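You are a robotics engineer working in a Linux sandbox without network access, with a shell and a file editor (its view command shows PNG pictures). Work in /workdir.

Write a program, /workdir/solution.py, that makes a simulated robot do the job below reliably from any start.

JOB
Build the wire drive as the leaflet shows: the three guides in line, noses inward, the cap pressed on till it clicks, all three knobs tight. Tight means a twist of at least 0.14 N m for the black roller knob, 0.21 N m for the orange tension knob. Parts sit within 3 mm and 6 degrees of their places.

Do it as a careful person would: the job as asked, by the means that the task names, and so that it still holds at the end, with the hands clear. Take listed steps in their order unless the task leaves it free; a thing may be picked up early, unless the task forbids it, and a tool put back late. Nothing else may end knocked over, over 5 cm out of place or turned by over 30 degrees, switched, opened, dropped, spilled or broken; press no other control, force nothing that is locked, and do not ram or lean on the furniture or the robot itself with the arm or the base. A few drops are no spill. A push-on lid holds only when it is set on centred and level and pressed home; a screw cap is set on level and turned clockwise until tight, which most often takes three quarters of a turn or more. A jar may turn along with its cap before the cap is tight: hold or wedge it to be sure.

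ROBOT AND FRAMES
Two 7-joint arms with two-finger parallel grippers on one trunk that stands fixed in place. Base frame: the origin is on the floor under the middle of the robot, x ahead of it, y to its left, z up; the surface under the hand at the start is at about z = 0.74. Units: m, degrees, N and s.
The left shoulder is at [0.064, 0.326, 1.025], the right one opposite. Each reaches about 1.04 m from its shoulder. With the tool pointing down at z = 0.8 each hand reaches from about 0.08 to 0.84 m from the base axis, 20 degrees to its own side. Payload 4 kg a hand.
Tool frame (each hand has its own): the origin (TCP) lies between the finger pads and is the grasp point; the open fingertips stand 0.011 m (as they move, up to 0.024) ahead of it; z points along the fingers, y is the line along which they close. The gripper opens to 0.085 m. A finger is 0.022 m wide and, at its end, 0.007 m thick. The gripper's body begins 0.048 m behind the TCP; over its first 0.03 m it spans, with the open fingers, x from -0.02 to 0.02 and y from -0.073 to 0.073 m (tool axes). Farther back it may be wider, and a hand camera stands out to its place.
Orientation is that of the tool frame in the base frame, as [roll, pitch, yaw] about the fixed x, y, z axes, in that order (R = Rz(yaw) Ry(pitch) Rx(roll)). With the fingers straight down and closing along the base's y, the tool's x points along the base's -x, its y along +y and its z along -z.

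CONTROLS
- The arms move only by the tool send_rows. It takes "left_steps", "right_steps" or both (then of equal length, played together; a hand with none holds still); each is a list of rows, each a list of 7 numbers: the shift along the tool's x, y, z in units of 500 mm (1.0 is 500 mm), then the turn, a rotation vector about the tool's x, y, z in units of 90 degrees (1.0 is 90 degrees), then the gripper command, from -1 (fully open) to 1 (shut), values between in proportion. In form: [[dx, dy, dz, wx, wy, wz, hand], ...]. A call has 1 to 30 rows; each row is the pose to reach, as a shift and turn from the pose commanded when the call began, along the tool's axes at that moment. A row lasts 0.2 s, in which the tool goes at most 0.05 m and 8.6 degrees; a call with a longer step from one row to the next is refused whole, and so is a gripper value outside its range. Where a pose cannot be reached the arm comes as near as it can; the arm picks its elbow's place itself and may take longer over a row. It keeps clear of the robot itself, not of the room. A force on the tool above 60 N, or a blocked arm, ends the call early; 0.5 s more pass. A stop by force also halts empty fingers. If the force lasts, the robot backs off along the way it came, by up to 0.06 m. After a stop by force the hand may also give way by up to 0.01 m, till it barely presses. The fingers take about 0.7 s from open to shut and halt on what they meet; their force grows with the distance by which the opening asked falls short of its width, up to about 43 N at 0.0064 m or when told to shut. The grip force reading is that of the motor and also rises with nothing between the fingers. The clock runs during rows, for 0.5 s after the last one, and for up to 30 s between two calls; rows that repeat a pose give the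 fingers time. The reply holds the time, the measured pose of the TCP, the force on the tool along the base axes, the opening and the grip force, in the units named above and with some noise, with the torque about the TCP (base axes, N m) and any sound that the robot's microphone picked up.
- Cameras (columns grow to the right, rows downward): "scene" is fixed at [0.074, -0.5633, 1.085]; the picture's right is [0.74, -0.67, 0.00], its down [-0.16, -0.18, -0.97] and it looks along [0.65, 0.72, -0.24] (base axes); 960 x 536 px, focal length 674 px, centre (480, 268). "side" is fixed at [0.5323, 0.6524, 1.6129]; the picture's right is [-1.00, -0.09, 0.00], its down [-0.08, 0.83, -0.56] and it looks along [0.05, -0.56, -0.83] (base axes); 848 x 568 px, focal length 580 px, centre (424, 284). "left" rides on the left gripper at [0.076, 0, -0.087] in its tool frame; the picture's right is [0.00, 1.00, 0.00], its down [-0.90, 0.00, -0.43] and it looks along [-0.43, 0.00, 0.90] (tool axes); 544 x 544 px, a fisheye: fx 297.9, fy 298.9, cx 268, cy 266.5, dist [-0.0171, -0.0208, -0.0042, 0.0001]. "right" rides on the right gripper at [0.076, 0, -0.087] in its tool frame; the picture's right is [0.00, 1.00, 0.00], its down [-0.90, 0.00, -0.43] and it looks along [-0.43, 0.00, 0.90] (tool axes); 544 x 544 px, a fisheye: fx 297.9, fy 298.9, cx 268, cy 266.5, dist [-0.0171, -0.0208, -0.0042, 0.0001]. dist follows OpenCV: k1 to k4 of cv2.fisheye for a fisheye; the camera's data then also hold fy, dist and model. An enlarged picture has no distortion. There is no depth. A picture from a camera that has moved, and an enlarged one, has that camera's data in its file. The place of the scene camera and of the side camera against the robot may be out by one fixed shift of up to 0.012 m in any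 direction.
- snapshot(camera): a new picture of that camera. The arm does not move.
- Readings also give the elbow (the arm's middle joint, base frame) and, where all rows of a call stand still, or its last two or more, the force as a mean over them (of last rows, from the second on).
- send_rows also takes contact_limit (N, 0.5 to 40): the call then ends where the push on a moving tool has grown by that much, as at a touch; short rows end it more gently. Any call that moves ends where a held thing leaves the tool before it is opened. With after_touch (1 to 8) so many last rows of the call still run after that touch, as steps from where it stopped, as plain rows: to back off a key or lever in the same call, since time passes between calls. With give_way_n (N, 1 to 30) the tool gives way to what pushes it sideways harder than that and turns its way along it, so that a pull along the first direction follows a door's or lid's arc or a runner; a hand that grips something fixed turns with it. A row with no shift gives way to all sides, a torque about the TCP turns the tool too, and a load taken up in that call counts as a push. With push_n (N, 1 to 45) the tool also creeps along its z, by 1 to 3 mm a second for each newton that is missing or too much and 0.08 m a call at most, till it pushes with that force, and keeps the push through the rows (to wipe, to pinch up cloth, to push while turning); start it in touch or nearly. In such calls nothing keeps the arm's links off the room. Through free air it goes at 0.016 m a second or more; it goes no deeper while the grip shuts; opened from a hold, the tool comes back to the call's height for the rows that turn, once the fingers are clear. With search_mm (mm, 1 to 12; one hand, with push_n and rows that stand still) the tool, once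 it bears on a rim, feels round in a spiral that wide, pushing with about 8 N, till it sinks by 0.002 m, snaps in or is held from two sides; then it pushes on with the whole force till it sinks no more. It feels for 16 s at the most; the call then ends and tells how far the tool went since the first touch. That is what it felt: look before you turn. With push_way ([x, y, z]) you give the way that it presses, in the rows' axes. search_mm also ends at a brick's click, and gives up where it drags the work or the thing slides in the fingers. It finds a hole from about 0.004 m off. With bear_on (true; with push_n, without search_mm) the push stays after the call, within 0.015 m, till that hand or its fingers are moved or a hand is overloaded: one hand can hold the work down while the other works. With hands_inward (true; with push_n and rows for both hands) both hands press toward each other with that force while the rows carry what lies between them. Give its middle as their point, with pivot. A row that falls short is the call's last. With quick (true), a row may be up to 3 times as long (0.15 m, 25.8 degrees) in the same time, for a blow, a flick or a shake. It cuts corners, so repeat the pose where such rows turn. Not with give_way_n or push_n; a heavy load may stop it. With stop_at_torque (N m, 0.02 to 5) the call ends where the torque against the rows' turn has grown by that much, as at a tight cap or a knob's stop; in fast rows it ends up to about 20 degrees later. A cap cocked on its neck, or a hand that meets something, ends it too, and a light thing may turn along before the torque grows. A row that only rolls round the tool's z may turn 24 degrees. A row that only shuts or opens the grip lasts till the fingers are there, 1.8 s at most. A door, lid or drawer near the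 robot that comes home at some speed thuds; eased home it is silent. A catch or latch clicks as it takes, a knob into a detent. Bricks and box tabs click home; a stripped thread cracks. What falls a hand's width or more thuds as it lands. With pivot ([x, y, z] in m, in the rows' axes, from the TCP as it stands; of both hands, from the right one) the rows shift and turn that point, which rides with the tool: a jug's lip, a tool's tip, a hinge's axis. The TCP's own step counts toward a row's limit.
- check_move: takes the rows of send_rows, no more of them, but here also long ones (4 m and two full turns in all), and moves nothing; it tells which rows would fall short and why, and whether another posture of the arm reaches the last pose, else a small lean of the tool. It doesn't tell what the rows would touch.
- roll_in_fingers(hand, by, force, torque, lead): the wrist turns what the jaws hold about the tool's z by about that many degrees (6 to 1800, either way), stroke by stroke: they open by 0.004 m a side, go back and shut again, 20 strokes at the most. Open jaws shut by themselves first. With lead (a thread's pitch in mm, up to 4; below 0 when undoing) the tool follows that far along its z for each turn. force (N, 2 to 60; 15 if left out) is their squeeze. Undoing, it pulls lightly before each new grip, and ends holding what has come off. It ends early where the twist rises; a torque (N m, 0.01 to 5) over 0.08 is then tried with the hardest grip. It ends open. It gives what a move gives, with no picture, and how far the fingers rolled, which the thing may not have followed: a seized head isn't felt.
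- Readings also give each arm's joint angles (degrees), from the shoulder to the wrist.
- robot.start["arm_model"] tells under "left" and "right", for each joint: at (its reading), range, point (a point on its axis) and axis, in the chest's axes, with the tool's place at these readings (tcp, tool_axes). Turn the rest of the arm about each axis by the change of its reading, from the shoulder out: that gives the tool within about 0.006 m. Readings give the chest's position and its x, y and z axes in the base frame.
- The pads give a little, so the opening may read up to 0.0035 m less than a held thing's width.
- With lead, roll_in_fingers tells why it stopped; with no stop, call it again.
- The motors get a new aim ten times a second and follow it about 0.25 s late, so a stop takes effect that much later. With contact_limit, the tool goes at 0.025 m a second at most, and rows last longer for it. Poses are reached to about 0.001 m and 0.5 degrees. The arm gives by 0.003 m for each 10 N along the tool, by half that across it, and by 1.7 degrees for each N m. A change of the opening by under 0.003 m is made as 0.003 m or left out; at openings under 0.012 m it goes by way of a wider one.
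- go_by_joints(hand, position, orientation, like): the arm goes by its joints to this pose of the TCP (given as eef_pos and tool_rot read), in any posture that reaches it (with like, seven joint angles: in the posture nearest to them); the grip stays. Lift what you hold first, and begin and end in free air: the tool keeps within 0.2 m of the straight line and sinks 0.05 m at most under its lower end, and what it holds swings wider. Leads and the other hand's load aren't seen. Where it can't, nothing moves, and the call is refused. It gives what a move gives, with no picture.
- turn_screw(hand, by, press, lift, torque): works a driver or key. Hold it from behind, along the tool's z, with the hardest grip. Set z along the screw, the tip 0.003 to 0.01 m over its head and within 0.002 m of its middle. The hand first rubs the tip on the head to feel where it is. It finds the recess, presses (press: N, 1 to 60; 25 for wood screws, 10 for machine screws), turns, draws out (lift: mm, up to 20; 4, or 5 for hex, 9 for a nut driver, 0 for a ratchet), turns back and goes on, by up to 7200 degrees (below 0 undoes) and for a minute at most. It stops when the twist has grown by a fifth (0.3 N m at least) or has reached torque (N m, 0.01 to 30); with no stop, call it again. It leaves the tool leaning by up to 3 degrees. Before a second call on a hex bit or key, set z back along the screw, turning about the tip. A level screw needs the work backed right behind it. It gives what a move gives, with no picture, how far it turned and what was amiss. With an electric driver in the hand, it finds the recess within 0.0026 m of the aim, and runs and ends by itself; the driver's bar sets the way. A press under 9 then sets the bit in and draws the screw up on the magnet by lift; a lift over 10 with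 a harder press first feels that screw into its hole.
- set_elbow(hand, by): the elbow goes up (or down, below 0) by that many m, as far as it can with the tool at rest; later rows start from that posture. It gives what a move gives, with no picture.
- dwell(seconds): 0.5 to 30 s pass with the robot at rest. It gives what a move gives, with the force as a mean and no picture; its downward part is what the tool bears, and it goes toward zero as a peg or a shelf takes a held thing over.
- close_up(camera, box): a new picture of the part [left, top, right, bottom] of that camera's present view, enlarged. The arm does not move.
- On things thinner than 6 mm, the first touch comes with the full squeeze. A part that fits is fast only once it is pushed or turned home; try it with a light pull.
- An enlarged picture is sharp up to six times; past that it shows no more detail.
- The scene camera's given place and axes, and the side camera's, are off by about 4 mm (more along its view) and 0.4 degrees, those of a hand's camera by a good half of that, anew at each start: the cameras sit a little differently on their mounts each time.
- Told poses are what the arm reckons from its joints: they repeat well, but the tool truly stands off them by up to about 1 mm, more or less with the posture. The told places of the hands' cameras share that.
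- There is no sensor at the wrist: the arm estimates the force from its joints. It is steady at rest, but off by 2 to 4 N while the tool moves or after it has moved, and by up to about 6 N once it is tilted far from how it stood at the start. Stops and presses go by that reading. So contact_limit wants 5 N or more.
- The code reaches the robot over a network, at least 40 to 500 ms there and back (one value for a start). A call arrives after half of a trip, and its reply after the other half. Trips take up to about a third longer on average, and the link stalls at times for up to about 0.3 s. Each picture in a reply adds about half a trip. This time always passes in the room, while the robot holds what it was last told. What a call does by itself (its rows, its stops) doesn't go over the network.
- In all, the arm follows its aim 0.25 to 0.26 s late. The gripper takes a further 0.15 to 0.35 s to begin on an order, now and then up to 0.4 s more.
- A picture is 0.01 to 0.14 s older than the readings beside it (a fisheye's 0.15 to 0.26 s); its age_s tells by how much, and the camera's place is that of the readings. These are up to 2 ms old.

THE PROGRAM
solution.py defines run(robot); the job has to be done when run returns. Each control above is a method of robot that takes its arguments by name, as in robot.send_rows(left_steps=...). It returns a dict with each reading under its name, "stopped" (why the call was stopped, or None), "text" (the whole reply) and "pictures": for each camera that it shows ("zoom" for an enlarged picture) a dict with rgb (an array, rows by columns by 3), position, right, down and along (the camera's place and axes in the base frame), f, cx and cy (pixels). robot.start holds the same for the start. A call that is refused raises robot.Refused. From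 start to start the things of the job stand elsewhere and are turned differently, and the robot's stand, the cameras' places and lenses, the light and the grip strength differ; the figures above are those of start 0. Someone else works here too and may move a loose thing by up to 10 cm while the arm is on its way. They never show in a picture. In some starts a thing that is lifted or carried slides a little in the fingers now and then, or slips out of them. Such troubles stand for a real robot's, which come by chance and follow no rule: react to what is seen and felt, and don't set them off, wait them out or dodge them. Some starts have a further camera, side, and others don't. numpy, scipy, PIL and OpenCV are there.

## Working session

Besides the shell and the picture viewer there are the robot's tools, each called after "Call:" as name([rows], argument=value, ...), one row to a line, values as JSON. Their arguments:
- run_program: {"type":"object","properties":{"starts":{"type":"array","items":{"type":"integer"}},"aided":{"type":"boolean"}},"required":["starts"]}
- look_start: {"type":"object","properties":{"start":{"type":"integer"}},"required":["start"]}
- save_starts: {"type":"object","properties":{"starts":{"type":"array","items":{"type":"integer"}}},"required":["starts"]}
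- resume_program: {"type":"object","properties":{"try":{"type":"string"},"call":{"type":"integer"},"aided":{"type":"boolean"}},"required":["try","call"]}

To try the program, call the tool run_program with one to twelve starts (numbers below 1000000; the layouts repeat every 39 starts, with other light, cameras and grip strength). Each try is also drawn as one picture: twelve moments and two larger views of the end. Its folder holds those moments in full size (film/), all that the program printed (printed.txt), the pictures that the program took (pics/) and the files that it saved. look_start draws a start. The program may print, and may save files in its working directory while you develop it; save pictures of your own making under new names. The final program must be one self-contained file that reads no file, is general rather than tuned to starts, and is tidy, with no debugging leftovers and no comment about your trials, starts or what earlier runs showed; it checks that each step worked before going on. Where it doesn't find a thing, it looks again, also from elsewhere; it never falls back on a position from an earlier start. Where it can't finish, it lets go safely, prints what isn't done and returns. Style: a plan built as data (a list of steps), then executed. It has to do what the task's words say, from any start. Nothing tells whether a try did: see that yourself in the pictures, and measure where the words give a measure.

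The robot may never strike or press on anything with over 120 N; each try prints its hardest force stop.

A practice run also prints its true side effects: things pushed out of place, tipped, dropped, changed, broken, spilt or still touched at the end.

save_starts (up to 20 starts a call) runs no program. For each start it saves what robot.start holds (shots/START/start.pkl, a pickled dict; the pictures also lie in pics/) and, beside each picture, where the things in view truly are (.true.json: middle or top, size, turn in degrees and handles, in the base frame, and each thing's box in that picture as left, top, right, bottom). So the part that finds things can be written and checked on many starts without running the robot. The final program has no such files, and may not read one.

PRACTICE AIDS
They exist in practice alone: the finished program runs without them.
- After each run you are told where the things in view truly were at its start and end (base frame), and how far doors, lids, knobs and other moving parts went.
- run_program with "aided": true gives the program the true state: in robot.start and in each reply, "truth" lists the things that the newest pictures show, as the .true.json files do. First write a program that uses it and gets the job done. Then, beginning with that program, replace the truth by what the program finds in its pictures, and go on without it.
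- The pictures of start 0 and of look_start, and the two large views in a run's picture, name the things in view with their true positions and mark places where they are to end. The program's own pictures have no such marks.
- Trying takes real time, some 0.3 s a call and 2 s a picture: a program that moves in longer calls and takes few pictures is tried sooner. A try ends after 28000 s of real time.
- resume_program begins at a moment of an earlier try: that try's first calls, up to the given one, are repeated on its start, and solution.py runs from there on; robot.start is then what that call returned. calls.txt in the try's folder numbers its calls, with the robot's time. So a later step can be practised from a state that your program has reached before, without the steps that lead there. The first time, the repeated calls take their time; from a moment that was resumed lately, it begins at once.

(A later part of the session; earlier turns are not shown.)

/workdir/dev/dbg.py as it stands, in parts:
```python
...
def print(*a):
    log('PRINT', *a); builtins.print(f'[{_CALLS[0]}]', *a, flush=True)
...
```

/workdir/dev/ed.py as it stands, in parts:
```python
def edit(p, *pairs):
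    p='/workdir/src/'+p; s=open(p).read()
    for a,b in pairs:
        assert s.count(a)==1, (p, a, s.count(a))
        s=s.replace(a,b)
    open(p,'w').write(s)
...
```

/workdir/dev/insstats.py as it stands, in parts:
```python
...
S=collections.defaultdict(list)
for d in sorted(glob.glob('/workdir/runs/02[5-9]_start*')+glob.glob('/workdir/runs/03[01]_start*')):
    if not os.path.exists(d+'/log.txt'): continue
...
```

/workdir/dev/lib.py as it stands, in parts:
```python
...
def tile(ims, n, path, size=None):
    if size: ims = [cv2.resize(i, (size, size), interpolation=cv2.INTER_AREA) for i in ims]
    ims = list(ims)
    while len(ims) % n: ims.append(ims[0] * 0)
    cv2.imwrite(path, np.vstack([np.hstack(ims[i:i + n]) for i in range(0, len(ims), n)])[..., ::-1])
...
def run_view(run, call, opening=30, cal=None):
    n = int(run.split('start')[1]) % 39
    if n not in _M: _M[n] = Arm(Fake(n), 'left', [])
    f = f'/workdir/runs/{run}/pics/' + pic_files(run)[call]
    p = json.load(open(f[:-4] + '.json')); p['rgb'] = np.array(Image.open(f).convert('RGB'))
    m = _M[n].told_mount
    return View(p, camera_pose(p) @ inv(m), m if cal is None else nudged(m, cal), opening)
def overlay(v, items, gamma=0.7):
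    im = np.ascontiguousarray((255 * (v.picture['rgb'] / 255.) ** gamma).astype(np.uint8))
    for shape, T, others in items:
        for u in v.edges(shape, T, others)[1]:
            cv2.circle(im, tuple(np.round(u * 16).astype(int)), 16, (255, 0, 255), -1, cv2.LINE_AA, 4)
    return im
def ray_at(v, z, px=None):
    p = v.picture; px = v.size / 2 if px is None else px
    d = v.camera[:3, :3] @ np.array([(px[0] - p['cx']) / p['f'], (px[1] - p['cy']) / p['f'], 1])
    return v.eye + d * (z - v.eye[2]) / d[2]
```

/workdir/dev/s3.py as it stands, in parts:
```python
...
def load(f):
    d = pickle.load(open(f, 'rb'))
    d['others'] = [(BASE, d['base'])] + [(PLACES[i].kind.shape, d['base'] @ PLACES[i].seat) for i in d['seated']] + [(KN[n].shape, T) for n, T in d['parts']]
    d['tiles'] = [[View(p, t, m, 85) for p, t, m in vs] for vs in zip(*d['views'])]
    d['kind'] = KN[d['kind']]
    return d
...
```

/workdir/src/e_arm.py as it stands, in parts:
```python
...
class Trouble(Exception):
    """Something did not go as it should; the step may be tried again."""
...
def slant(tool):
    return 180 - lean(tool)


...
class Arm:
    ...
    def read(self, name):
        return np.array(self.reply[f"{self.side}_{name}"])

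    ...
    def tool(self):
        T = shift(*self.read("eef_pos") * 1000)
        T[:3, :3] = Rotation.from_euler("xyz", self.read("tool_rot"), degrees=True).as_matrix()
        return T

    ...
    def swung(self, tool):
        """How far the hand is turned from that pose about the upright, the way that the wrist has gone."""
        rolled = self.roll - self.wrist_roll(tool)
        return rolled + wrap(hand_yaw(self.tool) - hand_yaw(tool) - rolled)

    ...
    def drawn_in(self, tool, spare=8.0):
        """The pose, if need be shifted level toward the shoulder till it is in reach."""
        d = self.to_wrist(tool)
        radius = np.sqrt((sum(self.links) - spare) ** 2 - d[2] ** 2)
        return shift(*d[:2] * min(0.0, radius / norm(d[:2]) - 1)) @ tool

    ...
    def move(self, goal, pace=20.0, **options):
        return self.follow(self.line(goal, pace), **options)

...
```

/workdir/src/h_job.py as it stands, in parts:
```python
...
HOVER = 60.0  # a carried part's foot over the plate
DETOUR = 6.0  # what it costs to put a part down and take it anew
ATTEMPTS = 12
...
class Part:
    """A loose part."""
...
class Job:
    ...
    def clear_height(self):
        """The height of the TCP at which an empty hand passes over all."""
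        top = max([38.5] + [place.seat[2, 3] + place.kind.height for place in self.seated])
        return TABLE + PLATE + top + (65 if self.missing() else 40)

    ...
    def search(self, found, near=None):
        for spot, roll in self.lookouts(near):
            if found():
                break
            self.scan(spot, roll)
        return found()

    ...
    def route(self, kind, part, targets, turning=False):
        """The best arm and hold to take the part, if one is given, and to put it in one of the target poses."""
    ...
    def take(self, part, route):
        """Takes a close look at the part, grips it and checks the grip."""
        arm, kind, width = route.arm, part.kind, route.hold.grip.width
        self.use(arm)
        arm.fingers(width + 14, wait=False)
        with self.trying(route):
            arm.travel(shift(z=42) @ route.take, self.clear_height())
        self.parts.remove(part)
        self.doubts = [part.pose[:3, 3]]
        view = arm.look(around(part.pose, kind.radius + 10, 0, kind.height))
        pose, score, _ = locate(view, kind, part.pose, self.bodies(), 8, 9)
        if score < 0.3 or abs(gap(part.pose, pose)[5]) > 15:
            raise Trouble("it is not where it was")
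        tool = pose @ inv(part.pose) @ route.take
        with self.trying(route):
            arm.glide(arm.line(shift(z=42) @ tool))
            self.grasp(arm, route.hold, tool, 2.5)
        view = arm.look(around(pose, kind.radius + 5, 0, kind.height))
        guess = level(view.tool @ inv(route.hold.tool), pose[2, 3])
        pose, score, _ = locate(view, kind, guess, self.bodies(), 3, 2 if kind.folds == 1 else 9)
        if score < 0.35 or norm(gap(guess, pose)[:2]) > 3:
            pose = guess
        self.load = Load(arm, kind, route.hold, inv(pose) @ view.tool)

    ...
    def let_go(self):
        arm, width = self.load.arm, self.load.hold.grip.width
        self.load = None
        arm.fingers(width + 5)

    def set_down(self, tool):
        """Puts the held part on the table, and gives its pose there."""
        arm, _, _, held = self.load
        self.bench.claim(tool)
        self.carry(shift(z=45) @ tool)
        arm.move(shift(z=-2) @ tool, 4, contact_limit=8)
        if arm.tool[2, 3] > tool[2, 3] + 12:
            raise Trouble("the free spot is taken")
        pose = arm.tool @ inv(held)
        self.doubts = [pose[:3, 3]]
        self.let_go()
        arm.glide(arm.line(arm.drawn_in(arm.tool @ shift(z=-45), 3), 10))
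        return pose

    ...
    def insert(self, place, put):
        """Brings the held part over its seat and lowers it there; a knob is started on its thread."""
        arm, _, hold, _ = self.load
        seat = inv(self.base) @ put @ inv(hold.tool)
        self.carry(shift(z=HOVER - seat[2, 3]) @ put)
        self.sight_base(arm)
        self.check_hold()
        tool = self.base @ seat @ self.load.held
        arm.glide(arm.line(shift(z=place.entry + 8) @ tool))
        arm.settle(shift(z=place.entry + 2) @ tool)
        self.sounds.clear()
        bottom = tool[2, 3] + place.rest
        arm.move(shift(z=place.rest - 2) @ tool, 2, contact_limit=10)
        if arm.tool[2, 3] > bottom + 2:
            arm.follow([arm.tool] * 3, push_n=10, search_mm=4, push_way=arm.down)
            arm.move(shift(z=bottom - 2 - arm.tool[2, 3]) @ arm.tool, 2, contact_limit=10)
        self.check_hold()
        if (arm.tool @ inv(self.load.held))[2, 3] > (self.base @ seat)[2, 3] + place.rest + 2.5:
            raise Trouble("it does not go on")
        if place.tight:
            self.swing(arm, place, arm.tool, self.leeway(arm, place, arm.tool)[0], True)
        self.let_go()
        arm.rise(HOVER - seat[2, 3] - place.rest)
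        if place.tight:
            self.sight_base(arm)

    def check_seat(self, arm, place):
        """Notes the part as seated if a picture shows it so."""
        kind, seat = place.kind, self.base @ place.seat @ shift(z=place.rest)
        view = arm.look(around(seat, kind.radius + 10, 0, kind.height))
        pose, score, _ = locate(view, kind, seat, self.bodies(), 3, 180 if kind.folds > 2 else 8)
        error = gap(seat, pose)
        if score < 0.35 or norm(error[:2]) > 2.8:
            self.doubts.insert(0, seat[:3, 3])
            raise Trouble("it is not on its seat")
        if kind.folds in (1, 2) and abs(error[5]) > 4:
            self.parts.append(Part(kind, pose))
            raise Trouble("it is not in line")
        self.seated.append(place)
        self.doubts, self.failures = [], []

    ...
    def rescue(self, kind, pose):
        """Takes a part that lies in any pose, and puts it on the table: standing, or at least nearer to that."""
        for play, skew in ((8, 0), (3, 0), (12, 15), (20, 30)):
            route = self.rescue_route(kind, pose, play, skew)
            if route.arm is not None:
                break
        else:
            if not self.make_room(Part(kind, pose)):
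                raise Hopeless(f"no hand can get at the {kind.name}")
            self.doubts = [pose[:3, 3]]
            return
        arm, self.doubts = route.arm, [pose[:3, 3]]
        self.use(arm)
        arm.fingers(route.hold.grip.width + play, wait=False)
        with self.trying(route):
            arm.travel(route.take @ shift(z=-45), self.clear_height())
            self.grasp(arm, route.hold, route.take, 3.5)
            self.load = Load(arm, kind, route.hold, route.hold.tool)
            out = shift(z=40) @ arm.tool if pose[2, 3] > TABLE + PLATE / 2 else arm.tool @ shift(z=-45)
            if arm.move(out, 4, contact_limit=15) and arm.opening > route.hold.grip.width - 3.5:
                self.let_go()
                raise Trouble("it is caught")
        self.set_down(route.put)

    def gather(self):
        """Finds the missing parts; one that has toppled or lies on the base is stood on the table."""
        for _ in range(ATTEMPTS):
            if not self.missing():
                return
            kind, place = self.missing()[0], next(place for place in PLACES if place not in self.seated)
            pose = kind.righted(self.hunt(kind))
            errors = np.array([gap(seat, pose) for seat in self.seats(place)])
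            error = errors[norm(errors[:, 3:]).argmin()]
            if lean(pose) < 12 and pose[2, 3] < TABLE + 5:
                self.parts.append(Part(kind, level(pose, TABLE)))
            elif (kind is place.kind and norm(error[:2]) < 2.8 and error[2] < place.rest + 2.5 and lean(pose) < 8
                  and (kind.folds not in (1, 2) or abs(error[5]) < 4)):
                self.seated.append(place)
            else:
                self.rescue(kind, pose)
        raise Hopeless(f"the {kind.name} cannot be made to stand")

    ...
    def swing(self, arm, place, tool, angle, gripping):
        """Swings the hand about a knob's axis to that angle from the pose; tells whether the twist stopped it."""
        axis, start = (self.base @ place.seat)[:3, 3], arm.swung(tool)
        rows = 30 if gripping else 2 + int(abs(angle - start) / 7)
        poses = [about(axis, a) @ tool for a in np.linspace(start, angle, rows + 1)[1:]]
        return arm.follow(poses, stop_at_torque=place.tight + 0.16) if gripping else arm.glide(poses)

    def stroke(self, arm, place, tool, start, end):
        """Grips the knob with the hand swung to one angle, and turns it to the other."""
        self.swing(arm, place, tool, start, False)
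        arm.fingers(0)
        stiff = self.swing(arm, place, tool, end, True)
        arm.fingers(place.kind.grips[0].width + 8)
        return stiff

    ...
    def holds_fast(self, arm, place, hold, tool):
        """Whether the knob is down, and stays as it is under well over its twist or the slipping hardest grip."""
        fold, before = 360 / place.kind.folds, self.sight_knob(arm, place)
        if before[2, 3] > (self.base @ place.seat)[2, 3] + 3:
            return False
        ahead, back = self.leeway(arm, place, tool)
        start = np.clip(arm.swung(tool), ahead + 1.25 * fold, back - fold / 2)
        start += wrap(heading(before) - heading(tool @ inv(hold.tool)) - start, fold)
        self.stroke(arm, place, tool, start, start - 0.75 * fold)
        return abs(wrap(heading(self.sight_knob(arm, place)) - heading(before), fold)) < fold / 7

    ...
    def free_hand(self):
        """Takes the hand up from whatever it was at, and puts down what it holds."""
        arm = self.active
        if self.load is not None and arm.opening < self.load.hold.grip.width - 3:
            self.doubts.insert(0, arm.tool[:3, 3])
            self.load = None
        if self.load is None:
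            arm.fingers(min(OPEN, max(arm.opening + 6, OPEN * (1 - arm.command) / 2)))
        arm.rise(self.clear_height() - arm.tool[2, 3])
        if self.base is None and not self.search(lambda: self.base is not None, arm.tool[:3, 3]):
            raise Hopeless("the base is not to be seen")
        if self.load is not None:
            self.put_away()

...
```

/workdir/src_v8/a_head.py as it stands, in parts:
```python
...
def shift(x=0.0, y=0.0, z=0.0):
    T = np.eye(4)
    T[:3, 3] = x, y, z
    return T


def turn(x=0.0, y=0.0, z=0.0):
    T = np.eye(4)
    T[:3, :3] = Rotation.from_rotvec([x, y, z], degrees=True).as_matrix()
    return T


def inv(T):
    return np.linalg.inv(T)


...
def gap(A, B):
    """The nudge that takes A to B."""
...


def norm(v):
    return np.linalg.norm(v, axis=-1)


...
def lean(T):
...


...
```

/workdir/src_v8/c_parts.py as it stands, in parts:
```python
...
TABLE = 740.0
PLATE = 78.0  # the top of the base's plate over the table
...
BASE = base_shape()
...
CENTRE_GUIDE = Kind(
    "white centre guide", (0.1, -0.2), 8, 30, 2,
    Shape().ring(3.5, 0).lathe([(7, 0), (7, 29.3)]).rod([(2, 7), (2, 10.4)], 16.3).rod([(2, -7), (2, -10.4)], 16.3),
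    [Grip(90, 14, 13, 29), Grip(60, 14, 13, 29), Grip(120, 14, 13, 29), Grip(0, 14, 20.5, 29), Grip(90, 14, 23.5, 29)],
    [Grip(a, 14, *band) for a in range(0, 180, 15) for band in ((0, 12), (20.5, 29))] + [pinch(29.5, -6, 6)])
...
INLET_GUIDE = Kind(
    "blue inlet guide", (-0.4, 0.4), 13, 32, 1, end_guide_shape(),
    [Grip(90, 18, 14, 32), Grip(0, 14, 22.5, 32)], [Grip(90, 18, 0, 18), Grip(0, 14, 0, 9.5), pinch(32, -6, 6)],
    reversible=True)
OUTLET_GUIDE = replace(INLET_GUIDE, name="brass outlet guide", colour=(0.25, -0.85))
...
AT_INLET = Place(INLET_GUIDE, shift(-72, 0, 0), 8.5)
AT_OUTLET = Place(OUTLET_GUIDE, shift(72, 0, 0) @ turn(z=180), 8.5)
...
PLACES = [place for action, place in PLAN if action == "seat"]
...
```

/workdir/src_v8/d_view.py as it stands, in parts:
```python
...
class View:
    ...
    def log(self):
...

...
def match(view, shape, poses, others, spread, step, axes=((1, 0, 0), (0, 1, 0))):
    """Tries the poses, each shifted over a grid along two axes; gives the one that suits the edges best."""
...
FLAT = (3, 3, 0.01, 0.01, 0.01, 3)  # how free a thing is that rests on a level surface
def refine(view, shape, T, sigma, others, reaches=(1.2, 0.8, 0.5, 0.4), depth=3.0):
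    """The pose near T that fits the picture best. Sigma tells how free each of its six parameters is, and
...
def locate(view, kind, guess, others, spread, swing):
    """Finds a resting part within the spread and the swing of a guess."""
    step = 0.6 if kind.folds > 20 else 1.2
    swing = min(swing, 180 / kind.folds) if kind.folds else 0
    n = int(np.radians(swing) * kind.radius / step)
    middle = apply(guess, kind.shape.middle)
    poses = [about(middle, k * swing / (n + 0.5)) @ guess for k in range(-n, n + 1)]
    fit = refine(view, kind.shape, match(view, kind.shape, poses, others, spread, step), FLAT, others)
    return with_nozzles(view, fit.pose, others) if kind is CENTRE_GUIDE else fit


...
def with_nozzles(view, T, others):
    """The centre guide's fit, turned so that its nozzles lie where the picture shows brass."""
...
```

```bash
cd /workdir && grep -n "CAL\|base calibrate\|base scan" runs/031_start286/log.txt | cut -c1-200 | head -20; grep -n "contact_limit': 10" runs/031_start286/log.txt | cut -c1-120; grep -n "TAKE" runs/031_start286/log.txt | cut -c1-100; grep -n "PRINT\|LOST" runs/031_start286/log.txt | cut -c1-150
```

```text
48:[73 140s]   base calibrate 0.74 [-0.95 -1.1   4.35  0.09  0.01 -0.27] 
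49:[77 147s]   base calibrate 0.77 [-2.13  1.71  4.01 -0.13  0.49 -0.23] 
50:[81 151s]   base calibrate 0.74 [-1.79  1.72  3.87 -0.15  0.4  -0.25] 
51:[86 159s]   base calibrate 0.76 [-3.73 -0.02  4.16 -0.25 -0.08 -0.2 ] 
52:[86 159s] CAL right [-1.82  1.01  3.54 -0.1   0.34 -0.09]
53:[94 175s]   base calibrate 0.76 [ 2.66 -3.21 -3.34 -0.21  0.12 -0.08] 
54:[99 184s]   base calibrate 0.78 [-1.64 -1.28 -5.2   0.05  0.16 -0.01] 
55:[102 187s]   base calibrate 0.64 [-1.27 -1.4  -5.58 -0.03  0.08  0.04] 
56:[106 195s]   base calibrate 0.71 [ 2.41  2.21 -5.03  0.11 -0.08 -0.02] 
57:[106 195s] CAL left [ 1.52 -1.56 -3.13  0.08  0.18  0.32]
75:[156 271s]   move {'contact_limit': 10} [ 0.83 -0.17  3.87 -0.12 -0.06 -0.24] [0.5 0.4 7.3] 
88:[186 310s]   move {'contact_limit': 10} [ 0.2   0.15  3.77 -0.03 -0.15  0.17] [-1.6 -2.   7.2] 
109:[241 394s]   move {'contact_limit': 10} [ 0.43  0.56  3.27  0.12  0.16 -0.22] [-0.9  1.9  5.6] 
134:[306 497s]   move {'contact_limit': 10} [ 0.83 -0.07  3.57 -0.07 -0.23 -0.07] [-2.3 -0.3  7.2] 
156:[358 582s]   move {'contact_limit': 10} [0.3  0.7  3.68 0.2  0.06 0.03] [-1.5  1.6  7.7] 
169:[386 623s]   move {'contact_limit': 10} [ 0.11 -0.34  3.17 -0.03 -0.06 -0.17] [-2.1  0.8  6.3] 
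190:[437 709s]   move {'contact_limit': 10} [ 0.09 -0.32  3.88  0.   -0.02  0.13] [-3.7 -0.7  7.9] 
203:[462 744s]   move {'contact_limit': 10} [0.09 0.38 3.97 0.26 0.01 0.21] [-3.6 -0.6  6.8] 
240:[546 1032s]   move {'contact_limit': 10} [ 0.04  0.58  3.88 -0.32 -0.28  0.14] [-0.3  2.2  5.5] 
269:[606 1279s]   move {'contact_limit': 10} [ 0.18 -0.01  3.66 -0.02 -0.19  0.05] [-2.6  0.3  6.6] 
282:[634 1316s]   move {'contact_limit': 10} [ 0.68  0.01  3.67 -0.18 -0.32 -0.4 ] [-2.7 -0.1  2.1] stopped in row 19 (r
295:[666 1356s]   move {'contact_limit': 10} [ 0.26 -0.53  3.75 -0.03 -0.06 -0.05] [-2.2 -0.9  7.2] 
308:[696 1394s]   move {'contact_limit': 10} [ 0.18 -0.01  3.79  0.25 -0.14 -0.09] [-1.5 -0.2  5.5] 
324:[733 1438s]   move {'contact_limit': 10} [ 0.41 -0.45  3.36  0.1   0.12 -0.17] [-0.9 -2.1  5.8] 
337:[765 1478s]   move {'contact_limit': 10} [-0.38 -0.05  5.25  0.13 -0.06  0.26] [-6.8  2.4  8.7] 
342:[767 1496s]   move {'contact_limit': 10} [ 0.1   0.2   5.05 -0.2  -0.24 -0.1 ] [-2.5 -2.4 15.6] 
364:[814 1578s]   move {'contact_limit': 10} [-0.81  0.86  5.65  0.    0.05 -0.21] [-9.7  6.8  6. ] 
368:[816 1586s]   move {'contact_limit': 10} [ 0.    0.    5.15  0.05 -0.09  0.  ] [-1.6 -0.9  8.1] 
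427:[923 1768s]   move {'contact_limit': 10} [ 0.21 -0.34  4.3   0.08 -0.23 -0.05] [ 1.8 -0.7  4.4] 
431:[925 1776s]   move {'contact_limit': 10} [ 0.   0.   3.6  0.   0.  -0. ] [ 0.5 -0.5  5.9] 
58:[106 195s] TAKE brass pinion [659.57 323.48] 0.77 left 0 Grip(heading=0, width=27, low=2.5, high=
66:[126 229s] TAKE brass pinion [ 490.73 -159.9 ] 1.8 right 0 Grip(heading=0, width=27, low=2.5, hig
79:[160 276s] TAKE white centre guide [626.94 -30.16] 5.91 right -15 Grip(heading=120, width=14, low
92:[190 315s] TAKE yellow shaft cap [673.32 388.55] 0.6 left 0 Grip(heading=0, width=18, low=4, high
100:[210 351s] TAKE yellow shaft cap [621.34  20.27] 0.53 right 0 Grip(heading=0, width=18, low=4, h
117:[254 413s] TAKE black drive gear [628.25 487.44] 1.31 left 0 Grip(heading=0, width=22, low=12.5,
125:[281 457s] TAKE black drive gear [469.98 -39.94] 2.08 right 0 Grip(heading=0, width=22, low=12.5
138:[310 502s] TAKE black drive gear [739.48 414.18] 0.61 left 0 Grip(heading=0, width=22, low=12.5,
147:[332 542s] TAKE black drive gear [610.43  89.72] 0.53 right 0 Grip(heading=0, width=22, low=12.5
160:[362 588s] TAKE grooved feed roller [711.2  119.22] 6.67 right 15 Grip(heading=0, width=38, low=
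173:[390 627s] TAKE grooved feed roller [779.16 187.61] 4.0 left -5 Grip(heading=0, width=38, low=2.
181:[411 668s] TAKE grooved feed roller [471.7  110.26] 4.74 right 0 Grip(heading=0, width=38, low=2
194:[441 714s] TAKE black roller knob [535.34 106.66] 0.04 right 0 Grip(heading=22.5, width=25.5, lo
223:[494 952s] TAKE black roller knob [729.17 268.33] 0.58 left 0 Grip(heading=22.5, width=25.5, low
231:[517 990s] TAKE black roller knob [570.42 150.2 ] 0.59 right 0 Grip(heading=22.5, width=25.5, lo
260:[580 1245s] TAKE geared pressure roller [ 605.39 -387.51] 0.05 right 0 Grip(heading=0, width=38,
273:[610 1284s] TAKE geared pressure roller [ 783.85 -159.95] 4.98 right 5 Grip(heading=0, width=38,
286:[638 1321s] TAKE blue inlet guide [717.28  17.77] 3.11 right 10 Grip(heading=90, width=18, low=1
299:[670 1361s] TAKE brass outlet guide [483.96 161.82] 0.35 right 0 Grip(heading=90, width=18, low=
315:[705 1403s] TAKE red pressure bridge [517.79  36.35] 0.35 right 0 Grip(heading=90, width=10.5, l
328:[737 1442s] TAKE orange tension knob [516.1  -79.15] 0.08 right 0 Grip(heading=18, width=28.5, l
355:[789 1535s] TAKE orange tension knob [520.64  10.64] 0.07 right 0 Grip(heading=18, width=28.5, l
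397:[850 1645s] TAKE orange tension knob [512.74 -39.01] 0.1 right 0 Grip(heading=18, width=28.5, lo
418:[900 1733s] TAKE orange tension knob [519.26  69.74] 0.08 left 0 Grip(heading=18, width=28.5, lo
345:[768 1496s] PRINT seat the orange tension knob: it does not go on
371:[817 1586s] PRINT seat the orange tension knob: it does not go on
375:[819 1590s] PRINT seat the orange tension knob: the right hand was stopped in row 1 (right hand): the arm was blocked; the commanded pose is now t
379:[821 1593s] PRINT seat the orange tension knob: the right hand was stopped in row 1 (right hand): the arm was blocked; the commanded pose is now t
382:[824 1599s] PRINT seat the orange tension knob: the right hand does not get to its pose
404:[865 1672s] PRINT seat the orange tension knob: the base is not where it was
453:[963 2000s] PRINT The wire drive is built.
```

```bash
cd /workdir && cat > dev/flip2.py <<'EOF'
exec(open('/workdir/dev/lib.py').read())
ims=[]
for run,call,op,k in [('030_start243',553,32,0),('031_start289',519,32,0),('030_start249',679,32,0),('030_start249',752,18,1),('030_start237',603,32,0),('030_start251',461,32,0),('031_start290',488,18,0),('030_start247',732,32,1)]:
    kind=[INLET_GUIDE,OUTLET_GUIDE][k]
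    v=run_view(run,call,op); p=ray_at(v,TABLE+16)
    fit=locate(v,kind,shift(p[0],p[1],TABLE)@shift(*-kind.shape.middle*(1,1,0)),[],10,180)
    ims.append(overlay(v,[(kind.shape,fit.pose,[])]))
tile(ims,4,'/tmp/f.png',400)
EOF
OMP_NUM_THREADS=1 python3 dev/flip2.py; grep -h "\[553 \|\[550 " runs/030_start243/log.txt | cut -c1-150;  awk '$8>0.6{print $NF}' /tmp/flip.txt | sort -n | tr '\n' ' '
```

```text
[553 1151s]   take blue inlet guide 0.9 126 [ 0.68  0.21 -0.   -0.   -0.   -0.19] depth 1.8 v0553_take
[553 1151s]   gripped 14.0 31.6 [0.08 0.53 0.04 0.15 0.44 0.19] ('true', array([-0.76, -9.84, 31.5 ]), 0)
-0.12 -0.07 -0.07 -0.04 -0.01 0.00 0.01 0.03 0.03 0.04 0.05 0.05 0.06 0.07 0.07 0.08 0.08 0.09 0.10 0.10 0.11 0.12 0.12 0.12 0.13 0.13 0.13 0.14 0.14 0.14 0.15 0.16 0.16 0.16 0.16 0.17 0.17 0.17 0.17 0.18 0.18 0.18 0.18 0.18 0.18 0.18 0.18 0.18 0.18 0.18 0.19 0.19 0.19 0.19 0.19 0.19 0.19 0.19 0.19 0.19 0.19 0.19 0.19 0.19 0.19 0.19 0.19 0.20 0.20 0.20 0.20 0.20 0.20 0.20 0.20 0.20 0.20 0.20 0.21 0.21 0.21 0.21 0.21 0.21 0.21 0.21 0.21 0.21 0.21 0.21 0.22 0.22 0.22 0.22 0.22 0.22 0.22 0.22 0.22 0.22 0.22 0.22 0.22 0.22 0.22 0.22 0.23 0.23 0.23 0.23 0.23 0.23 0.23 0.23 0.23 0.23 0.23 0.23 0.23 0.23 0.24 0.24 0.24 0.24 0.24 0.24 0.24 0.24 0.24 0.24 0.24 0.24 0.24 0.25 0.25 0.25 0.25 0.25 0.25 0.25 0.25 0.26 0.26 0.26 0.26 0.26 0.27 0.28 0.30 0.31 0.31 
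```

View /tmp/f.png

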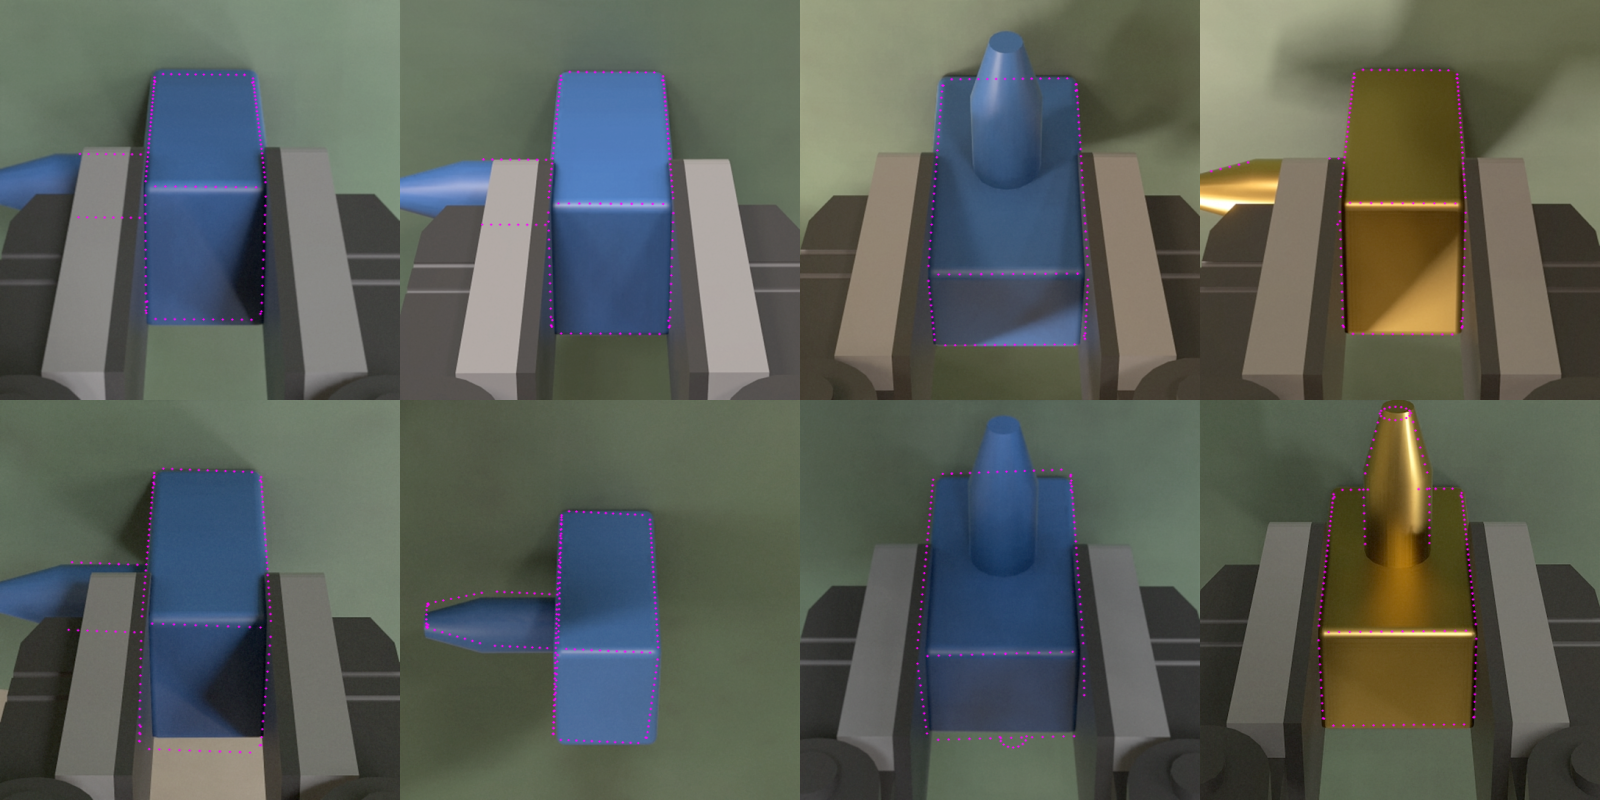

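```bash
cd /workdir && cat > dev/flip.py <<'EOF'
exec(open('/workdir/dev/lib.py').read())
def merit(f): return f.count*(f.score-0.3)
for d in sorted(glob.glob('/workdir/runs/027_start*')+glob.glob('/workdir/runs/03[01]_start*')):
    run=os.path.basename(d)
    L=open(d+'/log.txt').read().split('\n')
    nt=0
    for l in L:
        m=re.search(r'TAKE .*? \[(.*?)\] .*width=([\d.]+)',l)
        if m: nt=0; xy=[float(x) for x in m[1].split()]; w=float(m[2])
        m=re.match(r'\[(\d+) \d+s\]\s+(take|check_seat) (blue inlet guide|brass outlet guide) ([\d.]+)',l)
        if not m or float(m[4])<0.5: continue
        call=int(m[1]); kind=INLET_GUIDE if 'blue' in m[3] else OUTLET_GUIDE
        if m[2]=='take':
            nt+=1
            if nt>1: continue
        v=run_view(run,call,w+(5 if m[2]=='check_seat' else 14))
        z=TABLE+PLATE if m[2]=='check_seat' else TABLE
        p=ray_at(v,z+16)
        others=[]
        fits=[locate(v,kind,shift(p[0],p[1],z)@turn(z=a),others,8,10) for a in range(0,360,20)]
        fit=max(fits,key=merit)
        if m[2]=='check_seat':
            place=AT_INLET if kind is INLET_GUIDE else AT_OUTLET
            B=fit.pose@inv(place.seat)
            others=[(BASE,B)]+[(q.kind.shape,B@q.seat) for q in PLACES[:PLACES.index(place)]]
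            fit=refine(v,kind.shape,fit.pose,FLAT,others)
        f2=refine(v,kind.shape,fit.pose@turn(z=180),FLAT,others)
        print(run,call,m[2],m[3][:5],m[4],'| %.2f %d | flipped %.2f %d | %.2f'%(fit.score,fit.count,f2.score,f2.count,merit(f2)/merit(fit)),flush=True)
EOF
OMP_NUM_THREADS=1 timeout 560 python3 dev/flip.py > /tmp/flip.txt; wc -l /tmp/flip.txt; awk '{print $NF, $0}' /tmp/flip.txt | sort -rn | head -14; grep 287 /tmp/flip.txt; awk '{print $NF}' /tmp/flip.txt | sort -n | tr '\n' ' '
```

```text
148 /tmp/flip.txt
1.94 030_start236 568 check_seat brass 0.75 | 0.46 123 | flipped 0.56 140 | 1.94
1.04 027_start162 495 check_seat blue  0.77 | 0.21 123 | flipped 0.22 140 | 1.04
0.75 031_start287 524 take brass 0.69 | 0.88 177 | flipped 0.72 181 | 0.75
0.74 030_start247 698 take blue  0.84 | 0.79 153 | flipped 0.69 143 | 0.74
0.73 031_start286 643 take blue  0.84 | 0.79 153 | flipped 0.69 143 | 0.73
0.73 027_start171 550 take brass 0.87 | 0.86 180 | flipped 0.68 196 | 0.73
0.72 030_start253 478 take blue  0.85 | 0.83 146 | flipped 0.64 162 | 0.72
0.71 030_start237 656 take brass 0.88 | 0.87 149 | flipped 0.67 163 | 0.71
0.71 030_start237 624 take brass 0.88 | 0.87 148 | flipped 0.67 162 | 0.71
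0.70 027_start169 697 take blue  0.85 | 0.84 155 | flipped 0.70 147 | 0.70
0.70 027_start159 509 take brass 0.84 | 0.81 151 | flipped 0.64 162 | 0.70
0.70 027_start158 524 take brass 0.76 | 0.75 159 | flipped 0.61 161 | 0.70
0.70 027_start156 589 take brass 0.86 | 0.85 150 | flipped 0.71 141 | 0.70
0.68 031_start281 508 take blue  0.88 | 0.87 195 | flipped 0.72 181 | 0.68
031_start287 494 take blue  0.84 | 0.84 150 | flipped 0.61 162 | 0.61
031_start287 518 check_seat blue  0.78 | 0.77 123 | flipped 0.49 140 | 0.47
031_start287 524 take brass 0.69 | 0.88 177 | flipped 0.72 181 | 0.75
031_start287 545 check_seat brass 0.71 | 0.82 140 | flipped 0.68 123 | 0.64
0.01 0.18 0.34 0.37 0.38 0.39 0.44 0.44 0.45 0.45 0.46 0.47 0.47 0.47 0.48 0.48 0.50 0.51 0.52 0.52 0.52 0.53 0.53 0.53 0.53 0.53 0.53 0.54 0.54 0.54 0.54 0.54 0.54 0.54 0.54 0.54 0.55 0.55 0.55 0.55 0.55 0.55 0.55 0.55 0.55 0.55 0.56 0.56 0.56 0.57 0.57 0.57 0.57 0.57 0.57 0.57 0.57 0.58 0.58 0.58 0.58 0.58 0.58 0.59 0.59 0.59 0.59 0.59 0.59 0.59 0.59 0.59 0.59 0.60 0.60 0.60 0.60 0.60 0.60 0.60 0.60 0.60 0.60 0.60 0.60 0.60 0.60 0.61 0.61 0.61 0.61 0.61 0.61 0.61 0.61 0.61 0.62 0.62 0.62 0.62 0.62 0.62 0.62 0.62 0.63 0.63 0.63 0.63 0.63 0.63 0.63 0.63 0.64 0.64 0.64 0.64 0.64 0.64 0.64 0.64 0.65 0.65 0.65 0.65 0.65 0.66 0.66 0.67 0.67 0.67 0.67 0.67 0.68 0.68 0.68 0.70 0.70 0.70 0.70 0.71 0.71 0.72 0.73 0.73 0.74 0.75 1.04 1.94 
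```

```bash
cd /workdir && cp -r src src_v9 && cat > /tmp/e.py <<'EOF'
exec(open('/workdir/dev/ed.py').read())
edit('d_view.py', ('''    return with_nozzles(view, fit.pose, others) if kind is CENTRE_GUIDE else fit
''', '''    if kind in (INLET_GUIDE, OUTLET_GUIDE):  # the block suits the picture either way round; only the nose tells
        turned = refine(view, kind.shape, fit.pose @ turn(z=180), FLAT, others)
        return max(fit, turned, key=lambda f: f.count * (f.score - 0.3))
    return with_nozzles(view, fit.pose, others) if kind is CENTRE_GUIDE else fit
'''))
edit('h_job.py',
('''        if score < 0.3 or abs(gap(part.pose, pose)[5]) > 15:
            raise Trouble("it is not where it was")
''', '''        if score < 0.3 or abs(gap(part.pose, pose)[5]) > 15:
            self.parts += [Part(kind, pose)] if score > 0.6 else []
            raise Trouble("it does not stand as it seemed to")
'''),
('''        if score < 0.35 or norm(gap(guess, pose)[:2]) > 3:
''', '''        if score < 0.35 or norm(gap(guess, pose)[:2]) > 3 or abs(gap(guess, pose)[5]) > 90:
'''),
('''+ place.rest + 2.5:
            raise Trouble("it does not go on")''', '''+ place.rest + 4.5:
            raise Trouble("it does not go on")'''),
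('''    def set_down(self, tool):
''', '''    def draw_out(self, tool):
        """Brings the hand with its part gently to that pose; lets go of a part that is caught."""
        arm = self.load.arm
        if arm.move(tool, 4, contact_limit=15) and arm.opening > self.load.hold.grip.width - 3.5:
            self.doubts.insert(0, arm.tool[:3, 3])
            self.let_go()
            raise Trouble("it is caught")

    def set_down(self, tool):
'''),
('''            out = shift(z=40) @ arm.tool if pose[2, 3] > TABLE + PLATE / 2 else arm.tool @ shift(z=-45)
            if arm.move(out, 4, contact_limit=15) and arm.opening > route.hold.grip.width - 3.5:
                self.let_go()
                raise Trouble("it is caught")
''', '''            self.draw_out(shift(z=40) @ arm.tool if pose[2, 3] > TABLE + PLATE / 2 else arm.tool @ shift(z=-45))
'''),
('''        stiff = self.swing(arm, place, tool, end, True)
        arm.fingers''', '''        for _ in range(3 if slant(tool) > 2 else 1):  # as a leaning arm sets off, its friction may pass for a twist
            stiff = self.swing(arm, place, tool, end, True)
            if start - arm.swung(tool) > 10:
                break
        arm.fingers'''),
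('''(self.base @ place.seat)[2, 3] + 3:
            return False''', '''(self.base @ place.seat)[2, 3] + 4:
            return False'''),
('''        arm = self.active
        if self.load is not None and arm.opening''', '''        arm = self.active
        if self.load is not None and arm.tool[2, 3] < self.clear_height():
            self.draw_out(arm.drawn_in(shift(z=12) @ arm.tool, 3))
        if self.load is not None and arm.opening'''),
)
EOF
python3 /tmp/e.py; grep -n "def free_hand" -A20 src/h_job.py; grep -n "def stroke" -A12 src/h_job.py
```

```text
660:    def free_hand(self):
661-        """Takes the hand up from whatever it was at, and puts down what it holds."""
662-        arm = self.active
663-        if self.load is not None and arm.tool[2, 3] < self.clear_height():
664-            self.draw_out(arm.drawn_in(shift(z=12) @ arm.tool, 3))
665-        if self.load is not None and arm.opening < self.load.hold.grip.width - 3:
666-            self.doubts.insert(0, arm.tool[:3, 3])
667-            self.load = None
668-        if self.load is None:
669-            arm.fingers(min(OPEN, max(arm.opening + 6, OPEN * (1 - arm.command) / 2)))
670-        arm.rise(self.clear_height() - arm.tool[2, 3])
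671-        if self.base is None and not self.search(lambda: self.base is not None, arm.tool[:3, 3]):
672-            raise Hopeless("the base is not to be seen")
673-        if self.load is not None:
674-            self.put_away()
675-
676-    def persist(self, name, action, *arguments):
677-        """Tries an action till it has worked."""
678-        for attempt in range(ATTEMPTS):
679-            try:
680-                if attempt:
558:    def stroke(self, arm, place, tool, start, end):
559-        """Grips the knob with the hand swung to one angle, and turns it to the other."""
560-        self.swing(arm, place, tool, start, False)
561-        arm.fingers(0)
562-        for _ in range(3 if slant(tool) > 2 else 1):  # as a leaning arm sets off, its friction may pass for a twist
563-            stiff = self.swing(arm, place, tool, end, True)
564-            if start - arm.swung(tool) > 10:
565-                break
566-        arm.fingers(place.kind.grips[0].width + 8)
567-        return stiff
568-
569-    def sight_knob(self, arm, place):
570-        """A knob's pose in the base's frame, with its height."""
```

```bash
cd /workdir && cat > /tmp/e.py <<'EOF'
exec(open('/workdir/dev/ed.py').read())
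edit('h_job.py',
('''+ place.rest + 4.5:''', '''+ place.rest + PROUD:'''),
('''error[2] < place.rest + 2.5 and lean(pose) < 8
                  and (kind.folds''', '''error[2] < place.rest + PROUD and lean(pose) < 8
                  and (kind.folds'''),
('''DETOUR = 6.0''', '''PROUD = 4.5  # a part that stands higher than this over its rest has not gone on
DETOUR = 6.0'''))
EOF
python3 /tmp/e.py; awk 'length>120{print FILENAME": "FNR}' src/*.py; ./build.sh dev/dbg.py
```

```text
(no output)
```

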